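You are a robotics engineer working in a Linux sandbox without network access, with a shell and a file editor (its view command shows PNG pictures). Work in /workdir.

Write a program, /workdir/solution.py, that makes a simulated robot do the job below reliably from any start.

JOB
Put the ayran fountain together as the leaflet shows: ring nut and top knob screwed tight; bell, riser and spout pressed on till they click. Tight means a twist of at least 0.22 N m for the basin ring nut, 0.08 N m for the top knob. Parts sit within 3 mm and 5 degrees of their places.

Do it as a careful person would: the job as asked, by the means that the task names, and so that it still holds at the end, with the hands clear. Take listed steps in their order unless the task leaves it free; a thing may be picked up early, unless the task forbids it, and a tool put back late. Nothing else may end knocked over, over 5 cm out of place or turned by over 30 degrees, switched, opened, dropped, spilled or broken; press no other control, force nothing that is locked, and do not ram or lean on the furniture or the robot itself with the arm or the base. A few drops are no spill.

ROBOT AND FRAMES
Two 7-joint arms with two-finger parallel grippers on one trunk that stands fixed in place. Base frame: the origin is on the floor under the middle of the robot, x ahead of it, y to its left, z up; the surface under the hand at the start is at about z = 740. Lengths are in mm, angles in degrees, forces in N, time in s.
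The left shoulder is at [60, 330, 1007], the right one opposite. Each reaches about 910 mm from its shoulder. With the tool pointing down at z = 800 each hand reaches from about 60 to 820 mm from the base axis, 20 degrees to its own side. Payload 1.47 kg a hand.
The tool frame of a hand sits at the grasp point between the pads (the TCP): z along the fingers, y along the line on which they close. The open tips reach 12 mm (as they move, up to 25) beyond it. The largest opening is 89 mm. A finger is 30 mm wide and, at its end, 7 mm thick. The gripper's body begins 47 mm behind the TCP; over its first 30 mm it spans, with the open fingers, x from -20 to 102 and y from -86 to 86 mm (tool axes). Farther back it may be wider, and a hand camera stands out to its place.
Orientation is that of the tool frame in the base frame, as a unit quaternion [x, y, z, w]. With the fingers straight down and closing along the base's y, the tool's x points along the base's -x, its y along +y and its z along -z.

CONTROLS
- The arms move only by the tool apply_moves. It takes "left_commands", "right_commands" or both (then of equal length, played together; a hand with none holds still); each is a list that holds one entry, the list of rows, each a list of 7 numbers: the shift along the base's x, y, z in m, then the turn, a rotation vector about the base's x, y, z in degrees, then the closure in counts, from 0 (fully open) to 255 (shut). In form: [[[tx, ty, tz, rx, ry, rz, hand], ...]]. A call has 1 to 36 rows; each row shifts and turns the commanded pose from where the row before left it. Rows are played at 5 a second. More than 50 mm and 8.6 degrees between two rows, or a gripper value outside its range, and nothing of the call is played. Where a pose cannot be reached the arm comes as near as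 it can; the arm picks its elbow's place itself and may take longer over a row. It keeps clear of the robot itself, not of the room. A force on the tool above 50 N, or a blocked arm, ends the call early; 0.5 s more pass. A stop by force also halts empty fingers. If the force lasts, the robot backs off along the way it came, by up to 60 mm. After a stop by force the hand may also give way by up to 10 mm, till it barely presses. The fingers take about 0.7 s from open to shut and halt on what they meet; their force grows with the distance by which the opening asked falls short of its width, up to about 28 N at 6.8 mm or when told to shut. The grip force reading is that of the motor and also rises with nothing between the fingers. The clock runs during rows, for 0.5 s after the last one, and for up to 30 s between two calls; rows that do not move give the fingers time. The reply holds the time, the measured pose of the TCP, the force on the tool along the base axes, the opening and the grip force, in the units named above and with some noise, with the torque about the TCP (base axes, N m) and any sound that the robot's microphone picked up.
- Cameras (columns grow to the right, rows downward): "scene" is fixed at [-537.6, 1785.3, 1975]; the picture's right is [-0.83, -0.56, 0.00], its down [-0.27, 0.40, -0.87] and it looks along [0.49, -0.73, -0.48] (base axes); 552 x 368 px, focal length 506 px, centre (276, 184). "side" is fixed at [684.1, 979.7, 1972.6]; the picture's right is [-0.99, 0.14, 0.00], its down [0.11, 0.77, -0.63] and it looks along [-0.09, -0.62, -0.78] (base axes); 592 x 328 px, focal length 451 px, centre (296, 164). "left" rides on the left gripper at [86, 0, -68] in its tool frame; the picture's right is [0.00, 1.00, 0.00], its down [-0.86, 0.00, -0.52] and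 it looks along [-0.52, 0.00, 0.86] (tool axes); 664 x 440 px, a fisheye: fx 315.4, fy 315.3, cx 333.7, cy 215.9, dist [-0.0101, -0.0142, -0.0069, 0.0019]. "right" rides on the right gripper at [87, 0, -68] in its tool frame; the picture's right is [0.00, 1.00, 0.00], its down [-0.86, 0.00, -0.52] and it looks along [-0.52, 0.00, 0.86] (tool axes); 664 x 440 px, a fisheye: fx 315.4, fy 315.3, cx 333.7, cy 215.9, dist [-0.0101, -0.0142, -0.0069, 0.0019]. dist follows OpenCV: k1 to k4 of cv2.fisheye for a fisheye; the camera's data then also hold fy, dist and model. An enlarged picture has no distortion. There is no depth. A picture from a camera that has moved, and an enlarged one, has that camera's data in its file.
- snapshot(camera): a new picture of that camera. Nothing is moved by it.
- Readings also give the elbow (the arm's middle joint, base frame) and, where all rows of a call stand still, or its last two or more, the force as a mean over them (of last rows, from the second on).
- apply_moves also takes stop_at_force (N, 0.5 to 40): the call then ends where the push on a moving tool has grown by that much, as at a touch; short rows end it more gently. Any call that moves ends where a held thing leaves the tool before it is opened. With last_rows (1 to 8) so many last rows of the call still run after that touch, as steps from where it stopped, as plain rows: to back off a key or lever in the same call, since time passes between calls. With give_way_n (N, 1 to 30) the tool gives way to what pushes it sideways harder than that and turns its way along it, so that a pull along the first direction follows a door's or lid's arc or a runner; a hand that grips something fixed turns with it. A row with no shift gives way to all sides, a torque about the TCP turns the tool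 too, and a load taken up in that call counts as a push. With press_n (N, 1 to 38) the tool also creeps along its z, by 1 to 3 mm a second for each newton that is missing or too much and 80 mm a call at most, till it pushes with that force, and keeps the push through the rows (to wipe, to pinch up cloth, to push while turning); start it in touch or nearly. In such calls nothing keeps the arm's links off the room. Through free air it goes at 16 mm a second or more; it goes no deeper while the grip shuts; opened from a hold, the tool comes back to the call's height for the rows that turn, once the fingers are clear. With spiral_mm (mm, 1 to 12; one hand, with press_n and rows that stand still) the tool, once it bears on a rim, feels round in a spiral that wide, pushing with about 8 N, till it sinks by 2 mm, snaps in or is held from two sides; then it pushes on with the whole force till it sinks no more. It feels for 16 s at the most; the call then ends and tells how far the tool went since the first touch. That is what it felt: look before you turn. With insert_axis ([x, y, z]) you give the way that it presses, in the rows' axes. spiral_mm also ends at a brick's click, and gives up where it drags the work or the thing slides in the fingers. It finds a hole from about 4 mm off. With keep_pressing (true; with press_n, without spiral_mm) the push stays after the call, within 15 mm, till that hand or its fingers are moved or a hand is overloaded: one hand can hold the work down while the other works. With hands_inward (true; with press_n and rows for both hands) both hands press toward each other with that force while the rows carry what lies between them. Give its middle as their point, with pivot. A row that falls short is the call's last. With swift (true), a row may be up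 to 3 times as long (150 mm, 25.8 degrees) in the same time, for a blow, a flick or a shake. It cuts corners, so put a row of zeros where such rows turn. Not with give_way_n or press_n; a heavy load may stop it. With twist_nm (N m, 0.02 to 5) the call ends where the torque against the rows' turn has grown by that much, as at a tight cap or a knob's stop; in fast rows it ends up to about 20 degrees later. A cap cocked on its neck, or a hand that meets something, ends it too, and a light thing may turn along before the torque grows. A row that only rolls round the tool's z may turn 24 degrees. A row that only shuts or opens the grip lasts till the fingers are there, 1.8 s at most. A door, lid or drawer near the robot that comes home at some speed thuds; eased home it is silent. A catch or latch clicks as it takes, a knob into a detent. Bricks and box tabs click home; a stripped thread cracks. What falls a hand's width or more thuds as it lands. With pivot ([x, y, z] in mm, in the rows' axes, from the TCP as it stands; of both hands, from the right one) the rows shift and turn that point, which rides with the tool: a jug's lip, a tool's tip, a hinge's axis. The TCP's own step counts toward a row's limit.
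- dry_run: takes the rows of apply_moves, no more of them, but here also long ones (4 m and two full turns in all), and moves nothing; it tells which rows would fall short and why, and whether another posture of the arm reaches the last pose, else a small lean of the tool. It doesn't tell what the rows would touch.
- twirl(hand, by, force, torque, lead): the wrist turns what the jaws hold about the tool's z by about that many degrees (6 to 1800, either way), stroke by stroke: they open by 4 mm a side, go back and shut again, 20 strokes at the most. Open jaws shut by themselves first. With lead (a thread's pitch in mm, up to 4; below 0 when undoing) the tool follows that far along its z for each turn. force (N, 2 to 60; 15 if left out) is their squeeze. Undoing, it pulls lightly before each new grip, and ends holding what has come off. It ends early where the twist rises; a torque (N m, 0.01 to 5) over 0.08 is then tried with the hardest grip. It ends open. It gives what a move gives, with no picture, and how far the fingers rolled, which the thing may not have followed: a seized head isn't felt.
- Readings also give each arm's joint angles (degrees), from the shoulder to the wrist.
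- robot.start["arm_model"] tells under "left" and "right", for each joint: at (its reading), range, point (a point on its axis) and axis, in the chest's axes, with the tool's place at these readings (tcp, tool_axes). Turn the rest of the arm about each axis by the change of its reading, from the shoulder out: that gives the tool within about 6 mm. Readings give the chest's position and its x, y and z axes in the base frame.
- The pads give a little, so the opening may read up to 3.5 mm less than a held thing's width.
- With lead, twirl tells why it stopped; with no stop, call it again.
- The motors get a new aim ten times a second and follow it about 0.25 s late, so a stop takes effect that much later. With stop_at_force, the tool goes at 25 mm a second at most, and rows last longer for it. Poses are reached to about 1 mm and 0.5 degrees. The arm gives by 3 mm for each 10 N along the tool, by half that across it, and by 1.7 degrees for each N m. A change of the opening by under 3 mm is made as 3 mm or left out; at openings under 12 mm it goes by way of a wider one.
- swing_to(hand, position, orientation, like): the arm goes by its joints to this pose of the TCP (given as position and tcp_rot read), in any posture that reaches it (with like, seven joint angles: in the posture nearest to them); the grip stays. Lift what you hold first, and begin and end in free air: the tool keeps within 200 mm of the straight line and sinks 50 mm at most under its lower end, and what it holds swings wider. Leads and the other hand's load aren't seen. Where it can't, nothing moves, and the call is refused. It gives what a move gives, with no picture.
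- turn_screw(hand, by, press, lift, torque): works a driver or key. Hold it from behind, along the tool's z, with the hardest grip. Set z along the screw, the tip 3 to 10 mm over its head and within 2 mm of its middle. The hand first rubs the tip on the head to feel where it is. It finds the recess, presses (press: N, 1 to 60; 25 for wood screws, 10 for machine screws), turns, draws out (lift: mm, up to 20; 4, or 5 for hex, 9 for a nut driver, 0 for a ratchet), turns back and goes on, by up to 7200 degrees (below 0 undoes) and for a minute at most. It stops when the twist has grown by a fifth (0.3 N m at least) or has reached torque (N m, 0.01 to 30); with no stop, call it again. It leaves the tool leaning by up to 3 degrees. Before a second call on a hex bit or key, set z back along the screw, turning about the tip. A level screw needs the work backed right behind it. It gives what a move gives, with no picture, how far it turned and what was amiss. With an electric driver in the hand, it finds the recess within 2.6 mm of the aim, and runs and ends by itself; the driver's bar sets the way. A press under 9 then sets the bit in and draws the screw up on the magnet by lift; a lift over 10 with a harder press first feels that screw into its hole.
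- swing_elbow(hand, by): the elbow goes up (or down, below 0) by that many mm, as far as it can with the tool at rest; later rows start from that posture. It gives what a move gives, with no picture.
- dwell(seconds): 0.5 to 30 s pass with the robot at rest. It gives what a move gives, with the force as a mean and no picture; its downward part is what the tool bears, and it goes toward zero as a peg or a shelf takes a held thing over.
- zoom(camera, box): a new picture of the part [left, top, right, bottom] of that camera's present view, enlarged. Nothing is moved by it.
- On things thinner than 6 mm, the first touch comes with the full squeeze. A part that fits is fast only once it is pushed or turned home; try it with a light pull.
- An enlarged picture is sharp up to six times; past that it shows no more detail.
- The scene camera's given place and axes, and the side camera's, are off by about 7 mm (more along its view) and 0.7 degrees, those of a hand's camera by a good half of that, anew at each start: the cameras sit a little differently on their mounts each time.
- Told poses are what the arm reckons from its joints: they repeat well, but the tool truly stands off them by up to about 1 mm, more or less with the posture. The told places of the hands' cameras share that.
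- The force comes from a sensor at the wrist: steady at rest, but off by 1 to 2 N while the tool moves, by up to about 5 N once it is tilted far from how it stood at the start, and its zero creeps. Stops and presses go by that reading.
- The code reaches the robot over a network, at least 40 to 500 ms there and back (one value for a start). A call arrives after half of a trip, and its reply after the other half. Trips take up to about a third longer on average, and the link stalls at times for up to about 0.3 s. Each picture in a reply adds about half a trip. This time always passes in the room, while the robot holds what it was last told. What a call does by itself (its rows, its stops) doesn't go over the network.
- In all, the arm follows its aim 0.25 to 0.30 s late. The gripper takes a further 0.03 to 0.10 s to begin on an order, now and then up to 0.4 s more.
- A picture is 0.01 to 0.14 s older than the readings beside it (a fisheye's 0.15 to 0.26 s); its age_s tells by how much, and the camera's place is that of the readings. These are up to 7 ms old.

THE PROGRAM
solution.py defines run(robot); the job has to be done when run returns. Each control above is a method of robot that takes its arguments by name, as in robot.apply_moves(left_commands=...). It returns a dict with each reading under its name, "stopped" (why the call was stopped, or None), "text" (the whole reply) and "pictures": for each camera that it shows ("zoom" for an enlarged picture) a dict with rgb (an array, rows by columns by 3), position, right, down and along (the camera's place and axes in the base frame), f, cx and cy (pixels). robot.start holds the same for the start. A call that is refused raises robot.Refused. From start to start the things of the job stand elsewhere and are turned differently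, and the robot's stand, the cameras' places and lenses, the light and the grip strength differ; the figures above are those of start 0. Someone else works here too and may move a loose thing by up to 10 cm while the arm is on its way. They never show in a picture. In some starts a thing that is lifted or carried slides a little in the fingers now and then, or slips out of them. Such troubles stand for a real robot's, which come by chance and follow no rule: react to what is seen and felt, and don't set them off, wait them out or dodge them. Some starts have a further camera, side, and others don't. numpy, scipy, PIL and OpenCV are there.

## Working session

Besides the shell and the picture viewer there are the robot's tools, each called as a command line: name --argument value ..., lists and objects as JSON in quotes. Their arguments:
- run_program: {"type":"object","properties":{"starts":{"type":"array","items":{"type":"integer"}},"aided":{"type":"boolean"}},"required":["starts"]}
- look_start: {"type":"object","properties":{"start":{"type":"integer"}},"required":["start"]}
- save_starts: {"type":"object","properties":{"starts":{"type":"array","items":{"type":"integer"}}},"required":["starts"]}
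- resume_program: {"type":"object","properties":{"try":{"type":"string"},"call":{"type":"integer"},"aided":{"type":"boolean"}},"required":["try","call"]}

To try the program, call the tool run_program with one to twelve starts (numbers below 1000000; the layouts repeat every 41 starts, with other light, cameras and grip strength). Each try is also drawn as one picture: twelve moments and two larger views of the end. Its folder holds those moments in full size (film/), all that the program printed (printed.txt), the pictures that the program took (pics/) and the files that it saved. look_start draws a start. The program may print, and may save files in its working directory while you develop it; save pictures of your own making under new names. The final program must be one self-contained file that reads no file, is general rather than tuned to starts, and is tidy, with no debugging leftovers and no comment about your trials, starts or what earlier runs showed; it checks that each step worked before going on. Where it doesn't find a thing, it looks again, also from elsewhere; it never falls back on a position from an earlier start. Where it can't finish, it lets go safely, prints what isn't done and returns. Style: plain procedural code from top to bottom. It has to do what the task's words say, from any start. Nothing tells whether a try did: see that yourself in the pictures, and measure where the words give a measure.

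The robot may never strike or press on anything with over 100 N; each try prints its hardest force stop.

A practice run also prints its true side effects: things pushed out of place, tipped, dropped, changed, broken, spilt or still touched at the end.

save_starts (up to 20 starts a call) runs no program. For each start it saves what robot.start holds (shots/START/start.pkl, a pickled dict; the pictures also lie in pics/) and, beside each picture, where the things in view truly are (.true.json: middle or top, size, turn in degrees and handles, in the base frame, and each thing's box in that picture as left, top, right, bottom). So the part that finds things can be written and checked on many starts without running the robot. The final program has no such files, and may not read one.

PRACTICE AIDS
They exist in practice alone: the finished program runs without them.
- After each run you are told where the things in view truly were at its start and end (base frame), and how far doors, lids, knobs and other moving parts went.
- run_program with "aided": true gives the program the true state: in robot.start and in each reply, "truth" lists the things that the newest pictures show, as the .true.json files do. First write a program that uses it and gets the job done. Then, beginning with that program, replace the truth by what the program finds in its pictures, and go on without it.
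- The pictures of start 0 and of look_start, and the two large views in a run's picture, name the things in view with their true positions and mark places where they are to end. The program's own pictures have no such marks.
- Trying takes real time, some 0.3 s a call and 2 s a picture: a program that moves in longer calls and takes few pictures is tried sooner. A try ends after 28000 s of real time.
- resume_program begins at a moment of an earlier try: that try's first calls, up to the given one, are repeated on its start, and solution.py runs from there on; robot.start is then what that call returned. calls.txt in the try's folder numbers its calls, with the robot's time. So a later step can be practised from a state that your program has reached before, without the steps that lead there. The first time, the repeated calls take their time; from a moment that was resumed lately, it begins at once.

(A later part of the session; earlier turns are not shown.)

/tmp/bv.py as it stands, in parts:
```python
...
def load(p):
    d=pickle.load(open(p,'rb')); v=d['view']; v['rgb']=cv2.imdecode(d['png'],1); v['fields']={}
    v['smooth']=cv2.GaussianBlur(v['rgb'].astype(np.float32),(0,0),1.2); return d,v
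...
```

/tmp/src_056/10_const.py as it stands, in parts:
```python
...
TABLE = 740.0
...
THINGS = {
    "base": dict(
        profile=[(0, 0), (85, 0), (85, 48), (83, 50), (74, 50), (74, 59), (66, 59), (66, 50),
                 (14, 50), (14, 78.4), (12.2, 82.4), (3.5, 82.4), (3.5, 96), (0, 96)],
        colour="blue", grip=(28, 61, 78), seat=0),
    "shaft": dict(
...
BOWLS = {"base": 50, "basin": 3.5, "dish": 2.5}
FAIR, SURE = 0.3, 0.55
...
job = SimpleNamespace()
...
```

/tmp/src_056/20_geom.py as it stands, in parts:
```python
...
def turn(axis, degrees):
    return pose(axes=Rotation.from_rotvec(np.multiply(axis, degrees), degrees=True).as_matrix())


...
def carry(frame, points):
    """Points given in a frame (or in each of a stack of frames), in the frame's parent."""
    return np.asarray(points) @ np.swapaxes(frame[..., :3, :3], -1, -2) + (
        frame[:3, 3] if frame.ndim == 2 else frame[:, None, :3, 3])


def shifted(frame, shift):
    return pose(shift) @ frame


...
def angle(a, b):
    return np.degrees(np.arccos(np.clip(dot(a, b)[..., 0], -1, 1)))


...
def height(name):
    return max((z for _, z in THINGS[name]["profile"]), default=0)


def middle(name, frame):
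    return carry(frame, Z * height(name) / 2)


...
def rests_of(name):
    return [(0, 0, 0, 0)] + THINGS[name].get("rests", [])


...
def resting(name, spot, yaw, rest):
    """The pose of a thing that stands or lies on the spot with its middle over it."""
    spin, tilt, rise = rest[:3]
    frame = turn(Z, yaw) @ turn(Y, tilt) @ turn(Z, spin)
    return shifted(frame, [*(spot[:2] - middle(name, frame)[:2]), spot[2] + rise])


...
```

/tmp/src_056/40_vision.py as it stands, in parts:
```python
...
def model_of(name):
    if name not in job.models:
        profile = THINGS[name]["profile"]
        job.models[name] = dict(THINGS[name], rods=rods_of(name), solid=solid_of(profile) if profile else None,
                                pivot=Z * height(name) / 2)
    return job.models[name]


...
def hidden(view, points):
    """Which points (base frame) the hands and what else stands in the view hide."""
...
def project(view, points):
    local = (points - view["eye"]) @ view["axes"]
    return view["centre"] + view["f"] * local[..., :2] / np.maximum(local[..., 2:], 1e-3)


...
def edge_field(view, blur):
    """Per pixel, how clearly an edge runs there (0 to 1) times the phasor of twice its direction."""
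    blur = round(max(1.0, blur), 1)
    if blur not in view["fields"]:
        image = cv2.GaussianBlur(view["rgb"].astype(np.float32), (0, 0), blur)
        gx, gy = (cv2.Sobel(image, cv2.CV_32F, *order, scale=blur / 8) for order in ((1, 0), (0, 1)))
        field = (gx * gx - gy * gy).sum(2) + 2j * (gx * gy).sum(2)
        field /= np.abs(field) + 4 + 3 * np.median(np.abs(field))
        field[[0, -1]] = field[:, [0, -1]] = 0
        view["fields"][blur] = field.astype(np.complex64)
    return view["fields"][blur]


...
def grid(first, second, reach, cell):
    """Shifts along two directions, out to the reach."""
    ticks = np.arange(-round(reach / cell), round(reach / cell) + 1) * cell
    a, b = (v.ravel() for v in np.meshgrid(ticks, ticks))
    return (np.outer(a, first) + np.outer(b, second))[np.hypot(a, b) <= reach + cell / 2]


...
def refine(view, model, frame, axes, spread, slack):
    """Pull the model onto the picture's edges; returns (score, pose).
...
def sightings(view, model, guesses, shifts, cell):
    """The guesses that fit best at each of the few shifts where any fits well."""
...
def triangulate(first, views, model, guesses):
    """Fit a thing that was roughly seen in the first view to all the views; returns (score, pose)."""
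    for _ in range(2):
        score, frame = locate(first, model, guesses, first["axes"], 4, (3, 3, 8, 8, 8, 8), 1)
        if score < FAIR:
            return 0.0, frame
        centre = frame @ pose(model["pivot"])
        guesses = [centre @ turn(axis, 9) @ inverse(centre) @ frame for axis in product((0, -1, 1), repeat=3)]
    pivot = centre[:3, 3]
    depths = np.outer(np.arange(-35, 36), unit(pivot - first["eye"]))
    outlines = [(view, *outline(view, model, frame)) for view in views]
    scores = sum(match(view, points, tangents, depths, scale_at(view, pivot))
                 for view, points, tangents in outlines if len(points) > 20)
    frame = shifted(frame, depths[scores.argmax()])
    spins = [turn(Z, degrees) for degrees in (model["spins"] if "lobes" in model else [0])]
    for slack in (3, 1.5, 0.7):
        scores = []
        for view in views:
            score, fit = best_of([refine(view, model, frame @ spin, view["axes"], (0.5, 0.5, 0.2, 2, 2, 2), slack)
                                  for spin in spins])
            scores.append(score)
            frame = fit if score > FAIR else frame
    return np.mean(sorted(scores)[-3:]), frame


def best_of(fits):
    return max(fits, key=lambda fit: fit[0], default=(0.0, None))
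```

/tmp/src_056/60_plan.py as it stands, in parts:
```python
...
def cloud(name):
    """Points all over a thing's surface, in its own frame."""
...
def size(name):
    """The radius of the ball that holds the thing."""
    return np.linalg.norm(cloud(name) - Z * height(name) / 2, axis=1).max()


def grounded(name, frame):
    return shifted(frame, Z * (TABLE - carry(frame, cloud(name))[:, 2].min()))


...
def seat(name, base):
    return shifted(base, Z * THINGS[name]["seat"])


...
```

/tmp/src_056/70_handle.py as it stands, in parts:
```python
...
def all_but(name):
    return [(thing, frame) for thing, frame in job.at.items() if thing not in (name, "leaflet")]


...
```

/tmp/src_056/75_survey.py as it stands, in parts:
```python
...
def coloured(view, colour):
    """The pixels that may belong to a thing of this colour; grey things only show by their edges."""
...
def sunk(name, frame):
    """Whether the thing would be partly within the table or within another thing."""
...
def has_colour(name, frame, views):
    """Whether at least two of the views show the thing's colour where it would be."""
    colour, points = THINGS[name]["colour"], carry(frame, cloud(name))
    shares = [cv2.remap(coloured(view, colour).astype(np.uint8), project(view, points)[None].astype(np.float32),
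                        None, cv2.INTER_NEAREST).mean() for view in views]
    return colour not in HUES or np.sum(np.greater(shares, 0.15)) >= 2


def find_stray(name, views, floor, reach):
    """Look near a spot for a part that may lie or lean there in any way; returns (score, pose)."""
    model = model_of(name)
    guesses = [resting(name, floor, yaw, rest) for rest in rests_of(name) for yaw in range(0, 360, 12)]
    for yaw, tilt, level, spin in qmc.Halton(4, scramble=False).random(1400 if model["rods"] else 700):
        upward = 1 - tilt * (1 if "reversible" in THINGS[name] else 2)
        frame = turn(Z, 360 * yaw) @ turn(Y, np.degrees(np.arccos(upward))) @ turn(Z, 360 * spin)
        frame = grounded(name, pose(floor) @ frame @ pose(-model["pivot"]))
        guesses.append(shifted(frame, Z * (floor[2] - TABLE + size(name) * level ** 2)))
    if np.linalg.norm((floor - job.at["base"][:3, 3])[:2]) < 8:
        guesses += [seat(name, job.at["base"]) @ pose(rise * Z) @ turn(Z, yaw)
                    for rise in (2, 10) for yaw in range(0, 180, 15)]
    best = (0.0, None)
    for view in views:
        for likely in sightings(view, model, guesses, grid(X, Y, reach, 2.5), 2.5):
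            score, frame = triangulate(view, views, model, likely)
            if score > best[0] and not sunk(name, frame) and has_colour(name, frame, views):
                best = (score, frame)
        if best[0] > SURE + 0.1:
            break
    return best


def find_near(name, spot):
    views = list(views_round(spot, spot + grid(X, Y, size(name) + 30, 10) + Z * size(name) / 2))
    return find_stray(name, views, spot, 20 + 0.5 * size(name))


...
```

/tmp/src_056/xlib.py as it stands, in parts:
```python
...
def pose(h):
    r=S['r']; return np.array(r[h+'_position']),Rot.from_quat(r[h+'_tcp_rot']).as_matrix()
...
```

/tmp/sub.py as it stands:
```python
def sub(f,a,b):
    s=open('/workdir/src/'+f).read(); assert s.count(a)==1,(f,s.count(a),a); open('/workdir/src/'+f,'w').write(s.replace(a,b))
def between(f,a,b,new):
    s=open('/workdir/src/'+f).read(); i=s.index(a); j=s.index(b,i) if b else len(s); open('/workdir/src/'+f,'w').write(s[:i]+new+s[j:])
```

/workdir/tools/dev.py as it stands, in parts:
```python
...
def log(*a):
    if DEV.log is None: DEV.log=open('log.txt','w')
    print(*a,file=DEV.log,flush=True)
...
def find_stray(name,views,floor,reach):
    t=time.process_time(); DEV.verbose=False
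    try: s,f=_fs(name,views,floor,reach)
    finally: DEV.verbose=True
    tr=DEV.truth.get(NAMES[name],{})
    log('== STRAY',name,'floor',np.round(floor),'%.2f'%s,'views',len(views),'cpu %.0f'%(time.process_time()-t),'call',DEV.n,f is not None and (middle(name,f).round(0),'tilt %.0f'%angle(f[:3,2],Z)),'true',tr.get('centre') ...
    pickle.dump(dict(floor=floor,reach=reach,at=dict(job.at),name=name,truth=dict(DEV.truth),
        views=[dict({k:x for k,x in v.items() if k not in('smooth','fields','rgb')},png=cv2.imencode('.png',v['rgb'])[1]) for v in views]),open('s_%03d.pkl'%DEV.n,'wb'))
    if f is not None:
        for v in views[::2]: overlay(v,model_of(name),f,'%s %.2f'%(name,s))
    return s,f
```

View /tmp/m.png

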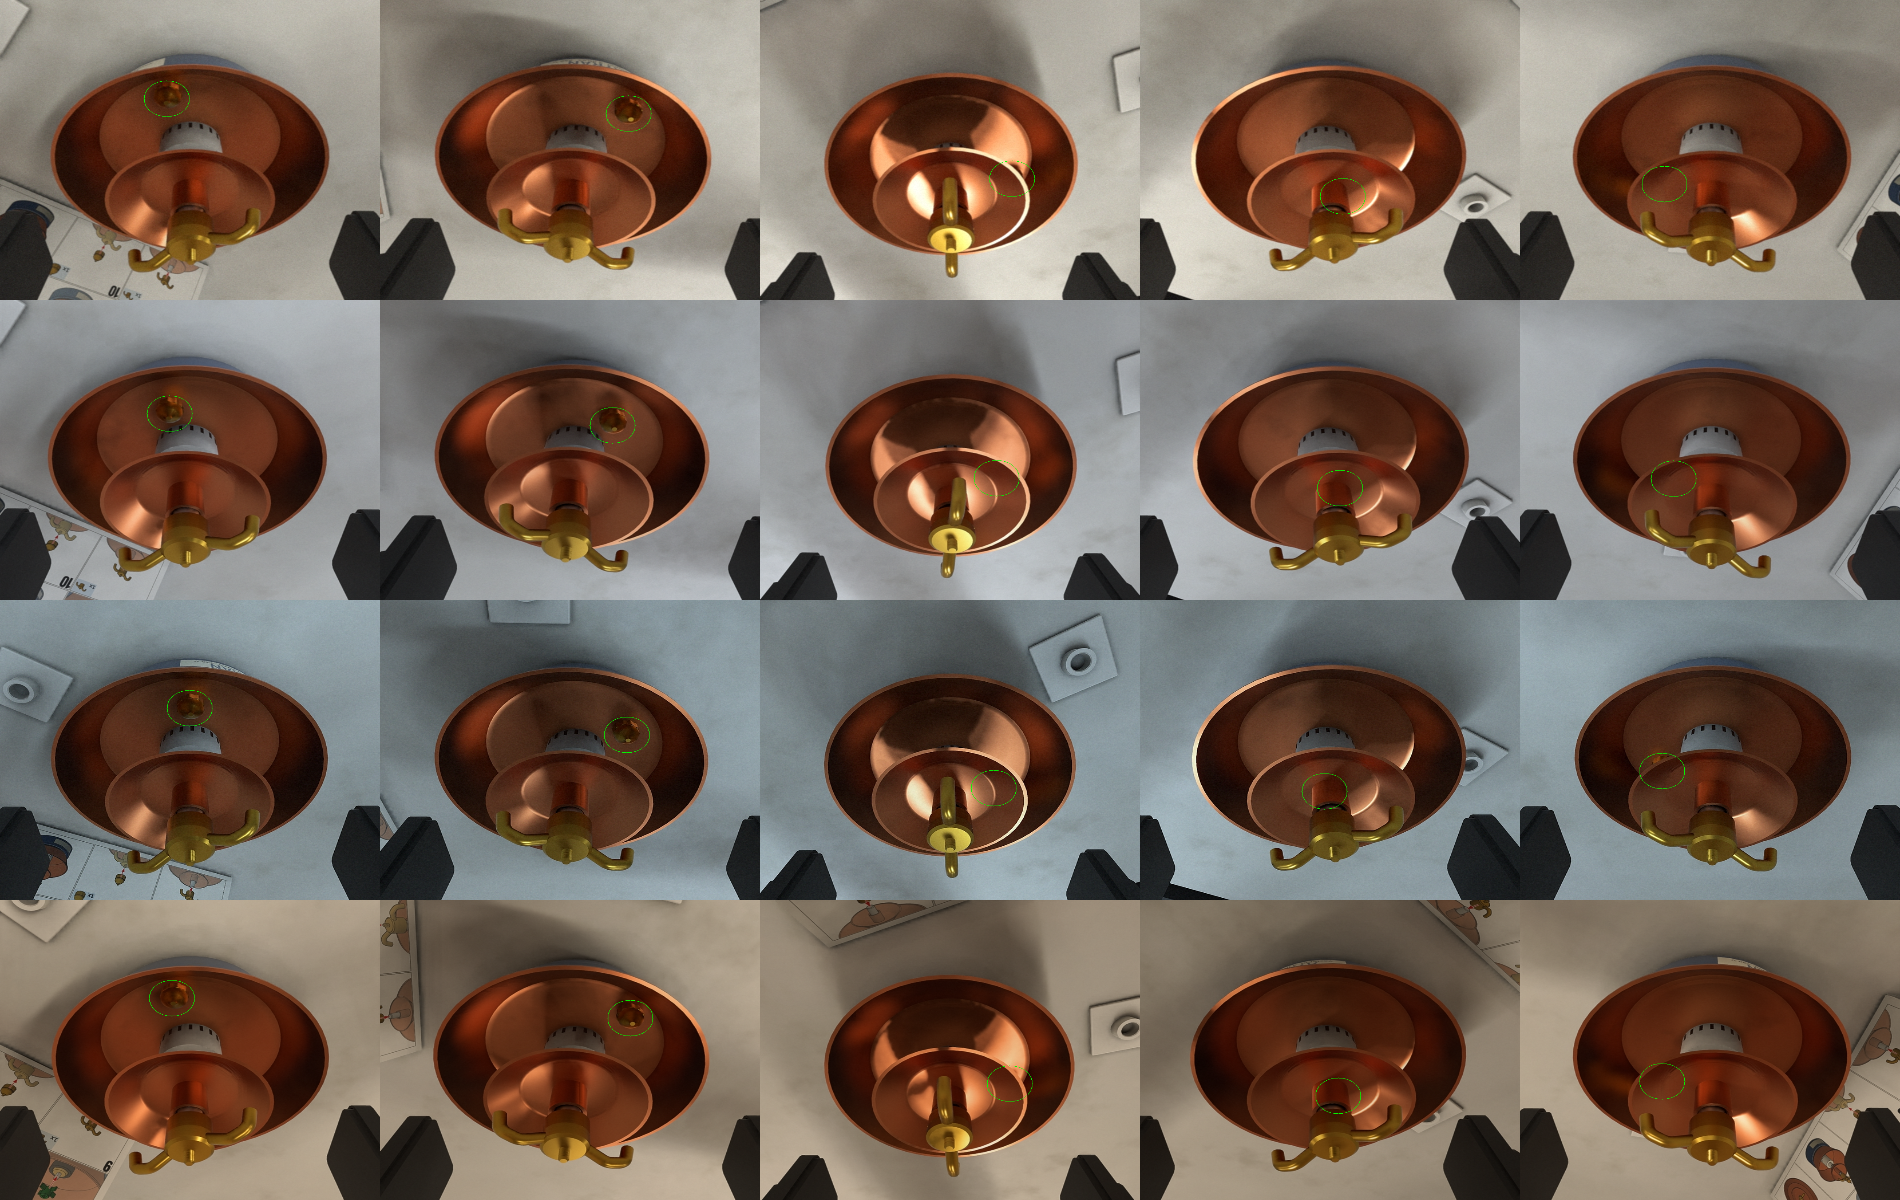

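```bash
cd /workdir && grep -h "== STRAY" runs/05[56]_*/log.txt | wc -l; for d in runs/05[56]_*; do grep "== STRAY" $d/log.txt | sed "s|^== STRAY|$(basename $d)|" | cut -c1-175; done; ls runs/05[56]_*/s_*.pkl | wc -l; cat src/20_geom.py
```

```text
59
055_start202 gasket floor [643.  97. 790.] 0.96 views 5 cpu 67 call 144 (array([575.,  80., 803.]), 'tilt 0') true [575.0, 80.0, 803.0] 0
055_start202 knob floor [644.  96. 802.] 0.25 views 5 cpu 74 call 680 (array([600.,  61., 826.]), 'tilt 5') true [604.0, 57.0, 812.0] 125
055_start202 knob floor [644.  97. 886.] 0.44 views 5 cpu 49 call 691 (array([644.,  98., 954.]), 'tilt 11') true [604.0, 57.0, 812.0] 125
055_start202 knob floor [643.  96. 802.] 0.27 views 5 cpu 65 call 732 (array([602.,  62., 806.]), 'tilt 28') true [604.0, 57.0, 812.0] 125
055_start202 knob floor [644.  97. 886.] 0.43 views 5 cpu 40 call 743 (array([643.,  96., 954.]), 'tilt 10') true [604.0, 57.0, 812.0] 125
055_start203 knob floor [603.  45. 802.] 0.27 views 5 cpu 80 call 455 (array([634.,  71., 865.]), 'tilt 116') true [413.0, 47.0, 751.0] 104
055_start203 knob floor [602.  46. 886.] 0.43 views 5 cpu 51 call 466 (array([603.,  46., 953.]), 'tilt 11') true [413.0, 47.0, 751.0] 104
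055_start203 knob floor [412.  49. 740.] 0.45 views 5 cpu 39 call 479 (array([413.,  47., 755.]), 'tilt 36') true [413.0, 47.0, 751.0] 104
055_start203 knob floor [603.  45. 802.] 0.24 views 5 cpu 71 call 536 (array([560., -33., 816.]), 'tilt 31') true [413.0, 47.0, 751.0] 104
055_start203 knob floor [603.  46. 886.] 0.42 views 5 cpu 45 call 547 (array([603.,  46., 954.]), 'tilt 12') true [413.0, 47.0, 751.0] 104
055_start203 knob floor [412.  46. 740.] 0.41 views 5 cpu 40 call 560 (array([411.,  46., 758.]), 'tilt 14') true [413.0, 47.0, 751.0] 104
055_start203 knob floor [602.  45. 802.] 0.25 views 5 cpu 61 call 617 (array([636.,  70., 811.]), 'tilt 75') true [413.0, 47.0, 751.0] 104
055_start203 knob floor [602.  46. 886.] 0.42 views 5 cpu 44 call 628 (array([603.,  46., 954.]), 'tilt 11') true [413.0, 47.0, 751.0] 104
055_start203 knob floor [412.  47. 740.] 0.38 views 5 cpu 30 call 641 (array([411.,  46., 757.]), 'tilt 17') true [413.0, 47.0, 751.0] 104
055_start207 knob floor [697.  45. 790.] 0.54 views 5 cpu 72 call 205 (array([697.,  43., 825.]), 'tilt 28') true [523.0, 143.0, 751.0] 104
055_start207 knob floor [676. 344. 743.] 0.64 views 5 cpu 77 call 216 (array([675., 343., 741.]), 'tilt 5') true [523.0, 143.0, 751.0] 104
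055_start207 knob floor [697.  45. 790.] 0.55 views 5 cpu 75 call 280 (array([696.,  43., 825.]), 'tilt 29') true [523.0, 143.0, 751.0] 104
055_start207 knob floor [676. 343. 743.] 0.62 views 5 cpu 77 call 291 (array([675., 339., 740.]), 'tilt 32') true [523.0, 143.0, 751.0] 104
055_start207 knob floor [697.  45. 790.] 0.53 views 5 cpu 75 call 354 (array([699.,  48., 815.]), 'tilt 149') true [523.0, 143.0, 751.0] 104
055_start207 knob floor [676. 343. 744.] 0.62 views 5 cpu 75 call 365 (array([677., 342., 747.]), 'tilt 25') true [523.0, 143.0, 751.0] 104
055_start207 knob floor [697.  45. 790.] 0.58 views 5 cpu 77 call 437 (array([697.,  48., 829.]), 'tilt 28') true [523.0, 143.0, 751.0] 104
055_start207 knob floor [697.  45. 790.] 0.60 views 5 cpu 54 call 511 (array([697.,  48., 829.]), 'tilt 28') true [523.0, 143.0, 751.0] 104
055_start209 dish floor [641.  42. 790.] 0.22 views 5 cpu 84 call 106 (array([642.,  39., 804.]), 'tilt 5') true [592.0, -180.0, 769.0] 24
055_start209 dish floor [656. 356. 743.] 0.30 views 5 cpu 89 call 117 (array([704., 427., 783.]), 'tilt 97') true [592.0, -180.0, 769.0] 24
055_start209 dish floor [ 588. -178.  740.] 0.90 views 5 cpu 61 call 130 (array([ 591., -179.,  768.]), 'tilt 24') true [592.0, -180.0, 769.0] 24
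055_start209 knob floor [641.  42. 790.] 0.58 views 5 cpu 66 call 143 (array([640.,  42., 822.]), 'tilt 4') true [578.0, -213.0, 751.0] 90
055_start210 riser floor [470. -51. 802.] 0.47 views 5 cpu 80 call 387 (array([467., -55., 829.]), 'tilt 164') true [339.0, -51.0, 753.0] 96
055_start210 riser floor [353. 125. 743.] 0.30 views 5 cpu 48 call 408 (array([349., 130., 770.]), 'tilt 152') true [339.0, -51.0, 753.0] 96
055_start210 riser floor [ 466. -160.  740.] 0.22 views 5 cpu 40 call 423 (array([ 443., -207.,  775.]), 'tilt 147') true [339.0, -51.0, 753.0] 96
055_start210 riser floor [318. -61. 740.] 0.61 views 5 cpu 40 call 443 (array([340., -50., 752.]), 'tilt 96') true [339.0, -51.0, 753.0] 96
056_start212 knob floor [643. 102. 802.] 0.21 views 5 cpu 111 call 541 (array([622.,  85., 964.]), 'tilt 4') true [616.0, 63.0, 816.0] 0
056_start212 knob floor [622.  85. 802.] 0.00 views 5 cpu 65 call 552 False true [616.0, 63.0, 816.0] 0
056_start212 knob floor [644. 101. 886.] 0.26 views 5 cpu 90 call 563 (array([672.,  83., 923.]), 'tilt 74') true [616.0, 63.0, 816.0] 0
056_start213 knob floor [232. -32. 740.] 0.00 views 5 cpu 38 call 509 False true [407.0, 20.0, 816.0] 0
056_start213 knob floor [365. -17. 802.] 0.12 views 5 cpu 116 call 523 (array([373.,   7., 967.]), 'tilt 12') true [407.0, 20.0, 816.0] 0
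056_start213 knob floor [365. -19. 886.] 0.30 views 5 cpu 92 call 536 (array([383., -43., 926.]), 'tilt 82') true [407.0, 20.0, 816.0] 0
056_start214 knob floor [515.  37. 740.] 0.70 views 5 cpu 12 call 486 (array([515.,  37., 755.]), 'tilt 74') true [514.0, 37.0, 754.0] 74
056_start214 knob floor [614.  36. 802.] 0.16 views 5 cpu 110 call 592 (array([611.,  67., 968.]), 'tilt 4') true [569.0, 9.0, 816.0] 0
056_start214 knob floor [614.  36. 886.] 0.25 views 5 cpu 80 call 603 (array([640.,  61., 901.]), 'tilt 66') true [569.0, 9.0, 816.0] 0
056_start217 knob floor [637.  89. 802.] 0.27 views 5 cpu 110 call 481 (array([631., 127., 821.]), 'tilt 19') true [630.0, 66.0, 904.0] 24
056_start217 knob floor [631. 127. 802.] 0.00 views 5 cpu 51 call 492 False true [630.0, 66.0, 904.0] 24
056_start217 knob floor [636.  90. 886.] 0.73 views 5 cpu 16 call 503 (array([630.,  66., 904.]), 'tilt 24') true [630.0, 66.0, 904.0] 24
056_start217 knob floor [ 621. -110.  740.] 0.26 views 5 cpu 131 call 596 (array([ 627., -104.,  752.]), 'tilt 74') true [618.0, 34.0, 816.0] 0
056_start217 knob floor [637.  89. 802.] 0.68 views 5 cpu 18 call 609 (array([619.,  33., 814.]), 'tilt 1') true [618.0, 34.0, 816.0] 0
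056_start219 knob floor [669. 171. 802.] 0.19 views 5 cpu 115 call 522 (array([660., 202., 971.]), 'tilt 3') true [635.0, 118.0, 816.0] 0
056_start219 knob floor [669. 171. 886.] 0.27 views 5 cpu 93 call 533 (array([674., 136., 905.]), 'tilt 44') true [635.0, 118.0, 816.0] 0
056_start220 knob floor [611.  90. 802.] 0.36 views 5 cpu 110 call 438 (array([594., 135., 818.]), 'tilt 5') true [605.0, 69.0, 903.0] 11
056_start220 knob floor [594. 135. 802.] 0.00 views 5 cpu 48 call 449 False true [605.0, 69.0, 903.0] 11
056_start220 knob floor [612.  91. 886.] 0.33 views 5 cpu 94 call 460 (array([606.,  67., 882.]), 'tilt 170') true [605.0, 69.0, 903.0] 11
056_start220 knob floor [606.  67. 886.] 0.76 views 5 cpu 15 call 471 (array([606.,  69., 904.]), 'tilt 11') true [605.0, 69.0, 903.0] 11
056_start221 knob floor [643.  97. 802.] 0.00 views 5 cpu 115 call 462 False true [606.0, 46.0, 816.0] 0
056_start221 knob floor [643.  97. 886.] 0.27 views 5 cpu 90 call 473 (array([666., 125., 903.]), 'tilt 66') true [606.0, 46.0, 816.0] 0
056_start221 knob floor [666. 125. 886.] 0.22 views 5 cpu 54 call 484 (array([664., 127., 899.]), 'tilt 58') true [606.0, 46.0, 816.0] 0
056_start222 knob floor [775. -34. 740.] 0.00 views 5 cpu 42 call 613 False true [528.0, 66.0, 813.0] 93
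056_start222 knob floor [586.  87. 802.] 0.23 views 5 cpu 187 call 624 (array([531.,  57., 820.]), 'tilt 70') true [528.0, 66.0, 813.0] 93
056_start222 knob floor [531.  57. 802.] 0.46 views 5 cpu 50 call 635 (array([529.,  66., 814.]), 'tilt 92') true [528.0, 66.0, 813.0] 93
056_start222 knob floor [587.  88. 886.] 0.24 views 5 cpu 73 call 646 (array([571.,  52., 910.]), 'tilt 68') true [528.0, 66.0, 813.0] 93
056_start222 knob floor [571.  52. 886.] 0.26 views 5 cpu 62 call 657 (array([610.,  67., 926.]), 'tilt 84') true [528.0, 66.0, 813.0] 93
056_start222 knob floor [773. -39. 740.] 0.00 views 5 cpu 36 call 668 False true [528.0, 66.0, 813.0] 93
59
# ------------------------------------------------------------------ geometry
def unit(v):
    return v / np.linalg.norm(v, axis=-1, keepdims=True)


def dot(a, b):
    return (a * b).sum(-1, keepdims=True)


def pose(position=(0, 0, 0), axes=np.eye(3)):
    result = np.eye(4)
    result[:3, :3], result[:3, 3] = axes, position
    return result


def turn(axis, degrees):
    return pose(axes=Rotation.from_rotvec(np.multiply(axis, degrees), degrees=True).as_matrix())


def aimed(position, z, x):
    """The pose with this z axis and its x axis as near to x as can be."""
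    z = unit(np.asarray(z, float))
    x = unit(x - z * (x @ z))
    return pose(position, np.c_[x, np.cross(z, x), z])


def inverse(frame):
    return pose(-frame[:3, 3] @ frame[:3, :3], frame[:3, :3].T)


def carry(frame, points):
    """Points given in a frame (or in each of a stack of frames), in the frame's parent."""
    return np.asarray(points) @ np.swapaxes(frame[..., :3, :3], -1, -2) + (
        frame[:3, 3] if frame.ndim == 2 else frame[:, None, :3, 3])


def shifted(frame, shift):
    return pose(shift) @ frame


def apart(a, b):
    return np.linalg.norm(a[:3, 3] - b[:3, 3])


def turn_between(a, b):
    """The rotation vector that takes pose a's axes to pose b's."""
    return Rotation.from_matrix(b[:3, :3] @ a[:3, :3].T).as_rotvec(degrees=True)


def angle(a, b):
    return np.degrees(np.arccos(np.clip(dot(a, b)[..., 0], -1, 1)))


def heading(v):
    return np.degrees(np.arctan2(v[1], v[0]))


def height(name):
    return max((z for _, z in THINGS[name]["profile"]), default=0)


def middle(name, frame):
    return carry(frame, Z * height(name) / 2)


def rods_of(name):
    fold = THINGS[name].get("fold", 1)
    return [(carry(turn(Z, 360 * k / fold), a), carry(turn(Z, 360 * k / fold), b), radius)
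            for k in range(fold) for a, b, radius in THINGS[name].get("rods", [])]


def rests_of(name):
    return [(0, 0, 0, 0)] + THINGS[name].get("rests", [])


def nearest_rest(name, frame):
    return min(rests_of(name), key=lambda rest: abs(angle(frame[:3, 2], Z) - rest[1]))


def resting(name, spot, yaw, rest):
    """The pose of a thing that stands or lies on the spot with its middle over it."""
    spin, tilt, rise = rest[:3]
    frame = turn(Z, yaw) @ turn(Y, tilt) @ turn(Z, spin)
    return shifted(frame, [*(spot[:2] - middle(name, frame)[:2]), spot[2] + rise])


def lies(frame):
    return frame[2, 2] < 0.5


def upset(name, frame):
    _, tilt, _, release = nearest_rest(name, frame)
    return tilt != release
```

```bash
cd /workdir && cat > /tmp/e1.py <<'EOF'
exec(open('/tmp/sub.py').read())
sub('40_vision.py','''    blur = round(max(1.0, blur), 1)
''','''    blur = 1.2 ** round(np.log(max(1.0, blur)) / np.log(1.2))
''')
sub('40_vision.py','''        view["fields"][blur] = field.astype(np.complex64)
''','''        view["fields"] = dict([*view["fields"].items()][-2:]) | {blur: field.astype(np.complex64)}
''') if 0 else None
sub('40_vision.py','''    spins = [turn(Z, degrees) for degrees in (model["spins"] if "lobes" in model else [0])]
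    for slack in (3, 1.5, 0.7):
        scores = []
        for view in views:
            score, fit = best_of([refine(view, model, frame @ spin, view["axes"], (0.5, 0.5, 0.2, 2, 2, 2), slack)
                                  for spin in spins])
''','''    for slack, spins in ((3, [0]), (1.5, [0]), (0.7, model["spins"] if "lobes" in model else [0])):
        scores = []
        for view in views:
            score, fit = best_of([refine(view, model, frame @ turn(Z, spin), view["axes"], (0.5, 0.5, 0.2, 2, 2, 2),
                                         slack) for spin in spins])
''')
between('75_survey.py','def find_stray(','def find_near(','''def stray_guesses(name, floor):
    """Poses in which a part may lie or lean over a spot."""
    guesses = [resting(name, floor, yaw, rest) for rest in rests_of(name) for yaw in range(0, 360, 12)]
    for yaw, tilt, level, spin in qmc.Halton(4, scramble=False).random(1400 if "rods" in THINGS[name] else 700):
        upward = 1 - tilt * (1 if "reversible" in THINGS[name] else 2)
        frame = turn(Z, 360 * yaw) @ turn(Y, np.degrees(np.arccos(upward))) @ turn(Z, 360 * spin)
        frame = grounded(name, pose(floor) @ frame @ pose(-Z * height(name) / 2))
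        guesses.append(shifted(frame, Z * (floor[2] - TABLE + size(name) * level ** 2)))
    return guesses


def find_stray(name, views, floor, reach):
    """Look for a part near a spot, and on the fountain if that stands there; returns (score, pose)."""
    model, guesses, shifts = model_of(name), stray_guesses(name, floor), grid(X, Y, reach, 2.5)
    perched = [[seat(name, job.at["base"]) @ pose(rise * Z) @ turn(Z, yaw)
                for rise in (2, 10) for yaw in range(0, 180, 15)]]
    perched *= int(np.linalg.norm((floor - job.at["base"][:3, 3])[:2]) < 8)
    overhead = [(thing, frame) for thing, frame in all_but(name) if frame[2, 3] > floor[2] + 30]
    views = [dict(view, hands=[], cover=dict(view, screens=overhead)) for view in views]
    best = (0.0, None)
    for view in views:
        in_sight = ~hidden(view["cover"], floor + shifts + Z * size(name) / 2)
        for likely in [*sightings(view, model, guesses, shifts[in_sight], 2.5), *perched] if in_sight.any() else []:
            witnesses = [each for each in views if not hidden(each["cover"], middle(name, likely[0])[None])]
            score, frame = triangulate(view, witnesses, model, likely) if len(witnesses) > 1 else (0.0, None)
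            if score > best[0] and not sunk(name, frame) and has_colour(name, frame, views):
                best = (score, frame)
        if best[0] > SURE + 0.1:
            break
    return best


''')
EOF
cat /tmp/sub.py; python3 /tmp/e1.py && tools/b.sh && cat > /tmp/t4.py <<'EOF'
exec(open('/tmp/bv.py').read())
import glob,time,resource
NAMES={"base":"fountain base","gasket":"basin gasket","basin":"copper basin","ring nut":"basin ring nut","impeller":"pump impeller","bell":"pump bell","riser":"riser tube","dish":"foam dish","spout":"twin spout","knob":"top knob"}
_t=S.triangulate; ALL=[]
def tri(first,views,model,g):
    r=_t(first,views,model,g); ALL.append((*r,len(views))); return r
S.triangulate=tri
def shares(name,frame,views):
    colour, points = THINGS[name]["colour"], carry(frame, cloud(name))
    return sorted(cv2.remap(coloured(view, colour).astype(np.uint8), project(view, points)[None].astype(np.float32), None, cv2.INTER_NEAREST).mean() for view in views)[-2]
for p in sys.argv[1:]:
    d=pickle.load(open('/workdir/runs/'+p,'rb')); vs=[]; ALL.clear()
    for v in d['views']:
        v['rgb']=cv2.imdecode(v.pop('png'),1); v['fields']={}; v['smooth']=cv2.GaussianBlur(v['rgb'].astype(np.float32),(0,0),1.2); vs.append(v)
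    w=np.median(cv2.imread(glob.glob('/workdir/runs/'+p.split('/')[0]+'/pics/000_left.*g')[0])[...,::-1],axis=(0,1))
    job.white={'left':w,'right':np.median(cv2.imread(glob.glob('/workdir/runs/'+p.split('/')[0]+'/pics/000_right.*g')[0])[...,::-1],axis=(0,1))}; [v.setdefault('hand','left') for v in vs]
    job.at=d['at']; name=d['name']; t=time.time()
    if 'bowl' in d: d['floor']=carry(job.at[d['bowl']],Z*BOWLS[d['bowl']]); d['reach']=0.8*size(d['bowl'])
    s,f=S.find_stray(name,vs,d['floor'],d['reach']); tr=d['truth'][NAMES[name]]
    print(p,name,'%.2f'%s,f is not None and (middle(name,f).round(),round(angle(f[:3,2],Z))),tr['centre'],tr['tilt'],'%.0fs'%(time.time()-t),resource.getrusage(resource.RUSAGE_SELF).ru_maxrss//1024,'MB |',
      ' '.join('%.2f/n%d/c%.2f%s/d%.0f/t%.0f'%(a,n,shares(name,b,vs),'S'*int(sunk(name,b)),np.linalg.norm(middle(name,b)-tr['centre']),angle(b[:3,2],Z)) for a,b,n in sorted(ALL,key=lambda r:-r[0])[:4] if a>0),flush=True)
EOF
export OMP_NUM_THREADS=1; (python3 /tmp/t4.py 056_start221/s_462.pkl 056_start212/s_541.pkl 056_start213/s_523.pkl & python3 /tmp/t4.py 056_start214/s_592.pkl 056_start219/s_522.pkl 055_start202/s_680.pkl; wait)
```

```text
def sub(f,a,b):
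    s=open('/workdir/src/'+f).read(); assert s.count(a)==1,(f,s.count(a),a); open('/workdir/src/'+f,'w').write(s.replace(a,b))
def between(f,a,b,new):
    s=open('/workdir/src/'+f).read(); i=s.index(a); j=s.index(b,i) if b else len(s); open('/workdir/src/'+f,'w').write(s[:i]+new+s[j:])
056_start221/s_462.pkl knob 0.00 False [606.0, 46.0, 816.0] 0 56s 284 MB | 0.45/n2/c0.11/d4/t2 0.37/n2/c0.11S/d8/t2 0.32/n3/c0.00S/d74/t123 0.28/n4/c0.00S/d70/t61
056_start214/s_592.pkl knob 0.00 False [569.0, 9.0, 816.0] 0 58s 268 MB | 0.33/n2/c0.04/d7/t56 0.29/n2/c0.06S/d17/t40 0.29/n2/c0.00S/d69/t119 0.29/n2/c0.00S/d60/t123
056_start212/s_541.pkl knob 0.00 False [616.0, 63.0, 816.0] 0 55s 291 MB | 0.39/n2/c0.06/d8/t62 0.31/n2/c0.00S/d61/t55 0.31/n2/c0.00S/d65/t121 0.29/n2/c0.00S/d63/t118
056_start219/s_522.pkl knob 0.00 False [635.0, 118.0, 816.0] 0 57s 281 MB | 0.47/n2/c0.06/d2/t1 0.33/n2/c0.00/d48/t120 0.28/n2/c0.00S/d75/t121 0.28/n2/c0.00/d68/t123
055_start202/s_680.pkl knob 0.34 (array([601.,  62., 810.]), 27) [604.0, 57.0, 812.0] 125 49s 281 MB | 0.38/n5/c0.85S/d148/t7 0.34/n2/c0.29/d6/t27 0.33/n2/c0.18/d6/t14 0.31/n2/c0.29/d5/t24
056_start213/s_523.pkl knob 0.00 False [407.0, 20.0, 816.0] 0 64s 291 MB | 0.50/n3/c0.08/d3/t1 0.33/n3/c0.06/d10/t55 0.29/n3/c0.10/d16/t155 0.29/n2/c0.00/d42/t121
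```

```bash
cd /workdir && python3 - <<'EOF'
exec(open('/tmp/sub.py').read())
sub('75_survey.py','np.greater(shares, 0.15)','np.greater(shares, 0.03)')
EOF
tools/b.sh; cp solution.py /tmp/solution_t.py; export OMP_NUM_THREADS=1; (python3 /tmp/t4.py 055_start202/s_144.pkl 055_start207/s_205.pkl 055_start207/s_216.pkl 055_start209/s_130.pkl 055_start210/s_443.pkl 055_start210/s_387.pkl 056_start214/s_486.pkl 056_start222/s_624.pkl > /tmp/r1.txt 2>&1 & python3 /tmp/t4.py 056_start217/s_503.pkl 056_start217/s_481.pkl 056_start220/s_460.pkl 056_start220/s_438.pkl 056_start220/s_471.pkl 056_start222/s_635.pkl 056_start221/s_473.pkl 055_start203/s_479.pkl > /tmp/r2.txt 2>&1 &) ; grep -n "not as it was\|DROP\|TRUE" runs/056_start218/log.txt | head -20; grep -n "look_closely \['impeller\|scan \['impeller" runs/056_start218/log.txt | tail -22 | cut -c1-150; cat src/30_motion.py | sed -n 1,60p
```

```text
232:!! pick Trouble the basin is not as it was
454:== DROP impeller foot tool [578. 131. 886.] base [579. -15.]
455:TRUE impeller [579.0, 87.0, 749.0] yaw 42.0 tilt 0 [740.0, 758.0]
576:!! pick Trouble the impeller is not as it was
696:!! pick Trouble the impeller is not as it was
816:!! pick Trouble the impeller is not as it was
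936:!! pick Trouble the impeller is not as it was
894:318 FIT scan ['impeller'] 0.00 at [568.8  78.2 754.4] moved [ -0.9 -12.7   0. ] [  0.    0.  -28.8]
895:318 FIT scan ['impeller'] 0.00 at [566.1  70.6 757. ] moved [ -4.9 -12.4   0. ] [ -0.    0.  -28.8]
896:318 FIT scan ['impeller'] 0.00 at [570.4  63.8 757. ] moved [ -7.7 -15.3   0. ] [ -0.   -0.  -28.8]
897:318 FIT scan ['impeller'] 0.00 at [578.4  64.8 757. ] moved [ -6.2 -19.    0. ] [ -0.    0.  -28.8]
898:318 FIT scan ['impeller'] 0.00 at [581.1  71.5 757. ] moved [ -2.6 -19.5   0. ] [ -0.    0.  -28.8]
899:318 FIT scan ['impeller'] 0.00 at [576.8  77.4 757. ] moved [ -0.3 -16.7   0. ] [  0.    0.  -28.8]
900:318 FIT scan ['impeller'] 0.00 at [569.6  76.9 757. ] moved [ -1.4 -13.3   0. ] [  0.   -0.  -28.8]
901:318 FIT scan ['impeller'] 0.00 at [573.6  70.6 758. ] moved [ -4.  -15.9   0. ] [ -0.    0.  -43.2]
903:321 FIT scan ['impeller'] 0.79 at [578.9  87.  739.9] moved [ 0.2 -0.3 -0.1] [ 0.   0.  -1.4]
904:321 FIT scan ['impeller'] 0.16 at [571.5  83.  754.4] moved [0.6 0.  0. ] [ 0.  -0.   7.8]
905:321 FIT scan ['impeller'] 0.09 at [576.9  89.4 754.4] moved [-2.4 11.   0. ] [  0.    0.  -21.7]
906:321 FIT scan ['impeller'] 0.17 at [596.4  85.2 754.4] moved [9.3 1.2 0. ] [ -0.    0.  -28.6]
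907:321 FIT scan ['impeller'] 0.13 at [584.9  95.3 754.4] moved [-1.1  2.6  0. ] [ 0.  -0.   0.7]
908:321 FIT scan ['impeller'] 0.16 at [582.7  96.5 754.4] moved [ 4.5  0.2 -0. ] [ -0.    0.  -28.7]
909:321 FIT scan ['impeller'] 0.13 at [563.3  88.5 754.4] moved [-7.6 -3.2  0. ] [ 0.   0.  22.1]
910:321 FIT scan ['impeller'] 0.13 at [572.5  89.5 757. ] moved [0.3 5.8 0. ] [ -0.   -0.  -14.2]
911:321 FIT scan ['impeller'] 0.16 at [577.4  76.3 757. ] moved [-1.8 -3.5  0. ] [  0.  -0. -22.]
912:321 FIT scan ['impeller'] 0.11 at [578.2  72.2 757. ] moved [ -7.5 -12.4  -0. ] [ -0.    0.  -21.2]
913:321 FIT scan ['impeller'] 0.12 at [590.2  86.9 757. ] moved [ 5.3 -4.9 -0. ] [ -0.    0.  -28.4]
914:321 FIT scan ['impeller'] 0.09 at [577.1  94.4 757. ] moved [-1.1 -0.4 -0. ] [-0.  -0.  -6.3]
915:321 FIT scan ['impeller'] 0.11 at [572.3  91.9 757. ] moved [0.1 0.9 0. ] [-0.  -0.  21.9]
916:321 FIT scan ['impeller'] 0.49 at [578.7  87.1 758. ] moved [ 0.  -0.2 -0. ] [-0.   0.  43.9]
# ------------------------------------------------------------------ the arms
def call(control, **arguments):
    reply = getattr(job.robot, control)(**arguments)
    if "left_position" in reply:
        job.reading = reply
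    heard = reply["text"].partition("heard:")[2].partition("\n")[0]
    job.loose = max(0, job.loose + heard.count("pop") - heard.count("snap"))
    return reply


def other(hand):
    return HELPER if hand == BUILDER else BUILDER


def tool(hand):
    return pose(job.reading[hand + "_position"], Rotation.from_quat(job.reading[hand + "_tcp_rot"]).as_matrix())


def force(hand):
    return np.array(job.reading[hand + "_wrist_force"])


def joints(hand):
    return job.reading[hand + "_joint angles"]


def width(hand):
    return job.reading[hand + "_gripper_width"]


def tip(opening):
    """How far the finger tips reach beyond the TCP."""
    return np.sqrt(50 ** 2 - (opening / 2 - 11) ** 2) - 25


def hand_boxes(opening):
    """The hand as boxes (low corner, high corner) in its tool frame."""
    inner, end = opening / 2, tip(opening)
    knuckle = 53 + 0.37 * opening
    finger = [((-15, inner, end - 42), (15, inner + 7.5, end)), ((-8, inner, end - 45), (8, inner + 14, end - 11)),
              ((-14, inner, end - 62), (14, inner + 22, end - 39)), ((-8, inner, end - 95), (8, knuckle, end - 56))]
    mirrored = [((a[0], -b[1], a[2]), (b[0], -a[1], b[2])) for a, b in finger]
    body = [((-24, -51, -90), (24, 51, -47)), ((-38, -51, -185), (38, 51, -90)), ((-48, -51, -260), (48, 51, -185)),
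            ((-56, -20, -120), (-30, 20, -83)), ((40, -14, -100), (106, 14, -66))]
    return np.array(finger + mirrored + body, float)


def posture(hand, positions, along):
    """The elbow-up arm that has its TCP at these positions and its tool along these directions.

    Returns the wrist, its distance from the shoulder, the forearm's direction, and the
    direction across the tool from which the last joint counts its roll.
    """
    flange = positions - 247 * along - job.shoulder[hand]
    forearm = unit(flange * (1, 1, 0))
    for _ in range(4):
        outward = unit(forearm - along * dot(forearm, along))
        wrist = flange - 76 * outward
        stretch = np.linalg.norm(wrist, axis=-1, keepdims=True)
        dip = np.arccos(np.clip((stretch ** 2 + 351.2 ** 2 - 297.7 ** 2) / (2 * stretch * 351.2), -1, 1)) + 0.222
```

```bash
cd /workdir && sed -n 555,577p runs/056_start218/log.txt | cut -c1-170; grep -v FIT runs/056_start218/log.txt | sed -n '/DROP impeller/,$p' | head -45 | cut -c1-150; sed -n 225,233p runs/056_start218/log.txt | cut -c1-170;  ls runs/056_start218/ | grep "^o_2[3-5]" | tail -20
```

```text
228 FIT scan ['impeller'] 0.12 at [571.9  91.8 757. ] moved [0.1 1.1 0. ] [-0. -0. 22.]
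228 FIT scan ['impeller'] 0.48 at [578.2  86.8 758. ] moved [-0.1 -0.2 -0. ] [-0.   0.  43.9]
CMP leaflet [835.  65. 740.] yaw 4.1 ([933.0, 70.0, 873.0], -87.0)
CMP basin err [ 0.6  2.1 -0.2]  yaw 0 true -177.0
CMP dish err [ 1.3  0.9 -1. ]  yaw -0 true -144.0
CMP impeller err [-0.5 -0.3 -0.1]  yaw 42 true 42.0
CMP spout err [ 2.   3.6 -0.1] lies yaw 107 true -160.0
CMP knob err [1.8 2.7 0.3] lies yaw 103 true 103.0
CMP stand err [ 1.8  2.  -0.4]  yaw 90 true -90.0
CMP bell err [0.4 1.8 0.2]  yaw -0 true -179.0
CMP riser err [ 1.7  2.2 -0. ] lies yaw 54 true 136.0
CMP base err [1.6 2.1 0. ]  yaw -8 true -91.0
CMP gasket err [1.6 2.1 0.5]  yaw -15 true 16.0
CMP ring nut err [1.6 2.1 0.5]  yaw -45 true 54.0
>> lay_out call 228
== checkpoint lay_out__228 call 228
>> relocate left impeller True call 228
>> pick left impeller True call 228
229 t665 apply l  1 [437.3, 262.8, 1071.0] F [0.4, 0.0, -0.4] T [-0.04, 0.07, -0.01] w 48.8 g 0.0 J [-7, -20, 6, 121, 18, 80, -95] E [11, 318, 1300] | 
230 t668 swing l {'to': [580.0, 330.0, 1080.0]}  [580.4, 329.9, 1080.2] F [-0.3, -0.4, -0.3] T [0.04, -0.03, 0.0] w 48.8 g 0.0 J [-4, 8, 5, 88, -1, 83, 1] E [155, 333, 12
231 t673 apply l  20 [578.8, 119.5, 867.9] F [-0.2, -0.6, -0.3] T [0.06, 0.0, 0.0] w 48.8 g 0.1 J [6, 22, 15, 106, 0, 50, -70] E [216, 298, 1258] | 
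!! pick Trouble the impeller is not as it was
>> free_hands call 232
== DROP impeller foot tool [578. 131. 886.] base [579. -15.]
TRUE impeller [579.0, 87.0, 749.0] yaw 42.0 tilt 0 [740.0, 758.0]
!! set_on Trouble staged foot drop of the impeller
>> free_hands call 201
202 t581 apply l  10 [577.7, 130.8, 1069.7] F [-0.4, -0.7, -0.4] T [0.06, -0.05, 0.02] w 24.8 g 0.0 J [12, 11, 2, 90, 18, 76, 101] E [163, 306, 1285] 
203 t583 swing l {'to': [300.0, 390.0, 1080.0]}  [300.5, 389.8, 1079.8] F [-0.1, -0.4, -0.2] T [0.04, -0.01, 0.0] w 24.8 g 0.0 J [1, -46, -9, 135, -6,
204 t585 apply l  1 [300.6, 389.8, 1079.8] F [-0.2, -0.3, -0.2] T [0.03, -0.03, 0.0] w 88.8 g 0.0 J [1, -46, -9, 135, -6, 90, 8] E [-114, 340, 1248] |
205 t586 apply r  1 [300.0, -389.7, 1079.7] F [-0.3, -0.2, -0.9] T [0.01, -0.04, -0.01] w 88.8 g 0.1 J [0, -46, -9, 135, -6, 90, 8] E [-115, -339, 124
>> survey call 205
== checkpoint survey__205 call 205
206 t588 swing r {'to': [580.0, -330.0, 1080.0]}  [579.6, -331.1, 1080.4] F [-0.3, -0.1, -0.8] T [0.02, -0.05, -0.01] w 88.8 g 0.0 J [2, 8, -2, 88, 0,
207 t594 apply r  22 [570.5, -143.8, 1082.9] F [-0.3, 0.1, -0.5] T [0.0, -0.05, -0.05] w 88.8 g 0.1 J [4, 10, 10, 89, 14, 79, -78] E [159, -313, 1287]
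217 t622 apply r  12 [570.3, -394.2, 1082.4] F [-0.2, 0.3, -0.6] T [-0.03, -0.03, -0.03] w 88.8 g 0.1 J [-12, 10, -2, 86, 16, 88, -106] E [159, -354, 
219 t626 swing r {'to': [300.0, -390.0, 1080.0]}  [299.6, -389.8, 1079.7] F [-0.2, -0.2, -0.9] T [0.01, -0.03, -0.01] w 88.8 g 0.1 J [1, -46, -9, 136,
220 t628 swing l {'to': [580.0, 330.0, 1080.0]}  [580.8, 329.8, 1080.3] F [-0.2, -0.4, -0.3] T [0.04, -0.02, 0.0] w 88.8 g 0.0 J [2, 8, -3, 88, 0, 83,
221 t633 apply l  23 [567.1, 142.7, 1071.2] F [-0.2, -0.3, -0.2] T [0.01, -0.01, 0.01] w 88.8 g 0.0 J [5, 9, 10, 92, 14, 77, -78] E [154, 313, 1289] |
223 t636 apply l  12 [566.9, 392.0, 1070.9] F [-0.2, -0.6, -0.5] T [0.05, 0.0, 0.01] w 88.8 g 0.1 J [-12, 9, -3, 90, 16, 86, -107] E [155, 352, 1288] 
226 t642 apply l  10 [437.2, 262.8, 1071.0] F [0.3, 0.1, -0.4] T [-0.04, 0.07, -0.02] w 88.8 g 0.1 J [-7, -20, 6, 121, 18, 80, -95] E [11, 318, 1300] 
CMP leaflet [835.  65. 740.] yaw 4.1 ([933.0, 70.0, 873.0], -87.0)
CMP basin err [ 0.6  2.1 -0.2]  yaw 0 true -177.0
CMP dish err [ 1.3  0.9 -1. ]  yaw -0 true -144.0
CMP impeller err [-0.5 -0.3 -0.1]  yaw 42 true 42.0
CMP spout err [ 2.   3.6 -0.1] lies yaw 107 true -160.0
CMP knob err [1.8 2.7 0.3] lies yaw 103 true 103.0
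CMP stand err [ 1.8  2.  -0.4]  yaw 90 true -90.0
CMP bell err [0.4 1.8 0.2]  yaw -0 true -179.0
CMP riser err [ 1.7  2.2 -0. ] lies yaw 54 true 136.0
CMP base err [1.6 2.1 0. ]  yaw -8 true -91.0
CMP gasket err [1.6 2.1 0.5]  yaw -15 true 16.0
CMP ring nut err [1.6 2.1 0.5]  yaw -45 true 54.0
>> lay_out call 228
== checkpoint lay_out__228 call 228
>> relocate left impeller True call 228
>> pick left impeller True call 228
229 t665 apply l  1 [437.3, 262.8, 1071.0] F [0.4, 0.0, -0.4] T [-0.04, 0.07, -0.01] w 48.8 g 0.0 J [-7, -20, 6, 121, 18, 80, -95] E [11, 318, 1300] |
230 t668 swing l {'to': [580.0, 330.0, 1080.0]}  [580.4, 329.9, 1080.2] F [-0.3, -0.4, -0.3] T [0.04, -0.03, 0.0] w 48.8 g 0.0 J [-4, 8, 5, 88, -1, 83
231 t673 apply l  20 [578.8, 119.5, 867.9] F [-0.2, -0.6, -0.3] T [0.06, 0.0, 0.0] w 48.8 g 0.1 J [6, 22, 15, 106, 0, 50, -70] E [216, 298, 1258] | 
!! pick Trouble the impeller is not as it was
>> free_hands call 232
233 t677 apply l  11 [579.0, 119.7, 1069.7] F [-0.3, -0.4, -0.3] T [0.03, -0.02, 0.0] w 48.8 g 0.1 J [6, 16, 16, 82, 1, 81, -68] E [185, 302, 1276] | 
234 t679 swing l {'to': [300.0, 390.0, 1080.0]}  [300.5, 390.0, 1080.4] F [0.0, -0.5, -0.4] T [0.06, 0.01, 0.0] w 48.8 g 0.1 J [1, -46, -9, 136, -6, 9
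235 t681 apply l  1 [300.4, 390.1, 1080.4] F [-0.3, -0.6, -0.5] T [0.07, -0.02, 0.0] w 88.8 g 0.1 J [1, -46, -9, 135, -6, 90, 8] E [-114, 341, 1248] |
236 t682 apply r  1 [299.8, -389.8, 1079.8] F [-0.4, -0.3, -0.9] T [0.04, -0.09, -0.03] w 88.8 g 0.1 J [1, -46, -9, 136, -6, 90, 8] E [-116, -340, 124
>> survey call 236
== checkpoint survey__236 call 236
99 FIT check_seat ['gasket'] 0.95 at [579.1 -15.  789.8] moved [  0.3  -0.3 -18.2] [ 0.  -0.1  0. ]
>> mount basin call 99
== checkpoint mount_basin_99 call 99
>> pick left basin False call 99
100 t211 apply l  1 [578.9, -14.0, 879.5] F [0.0, -0.3, 0.0] T [0.03, -0.01, 0.0] w 24.4 g 0.0 J [25, 35, 11, 84, -7, 62, 22] E [245, 233, 1219] | 
101 t215 apply l  16 [557.6, 121.5, 842.2] F [-0.4, -0.4, 0.1] T [0.04, -0.06, 0.0] w 24.4 g 0.1 J [25, 20, 5, 114, -34, 47, 14] E [196, 262, 1263] | 
102 FIT look_closely ['basin'] 0.03 at [622.3 211.3 739.7] moved [-11.5  -0.9  -0.3] [-0. -0.  0.]
!! pick Trouble the basin is not as it was
>> free_hands call 102
o_256_388.jpg
o_256_389.jpg
o_256_390.jpg
o_256_391.jpg
o_256_392.jpg
o_256_393.jpg
o_259_394.jpg
o_259_395.jpg
o_259_396.jpg
o_259_397.jpg
o_259_398.jpg
o_259_399.jpg
o_259_400.jpg
o_259_401.jpg
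o_259_402.jpg
o_259_403.jpg
o_259_404.jpg
o_259_405.jpg
o_259_406.jpg
o_259_407.jpg
```

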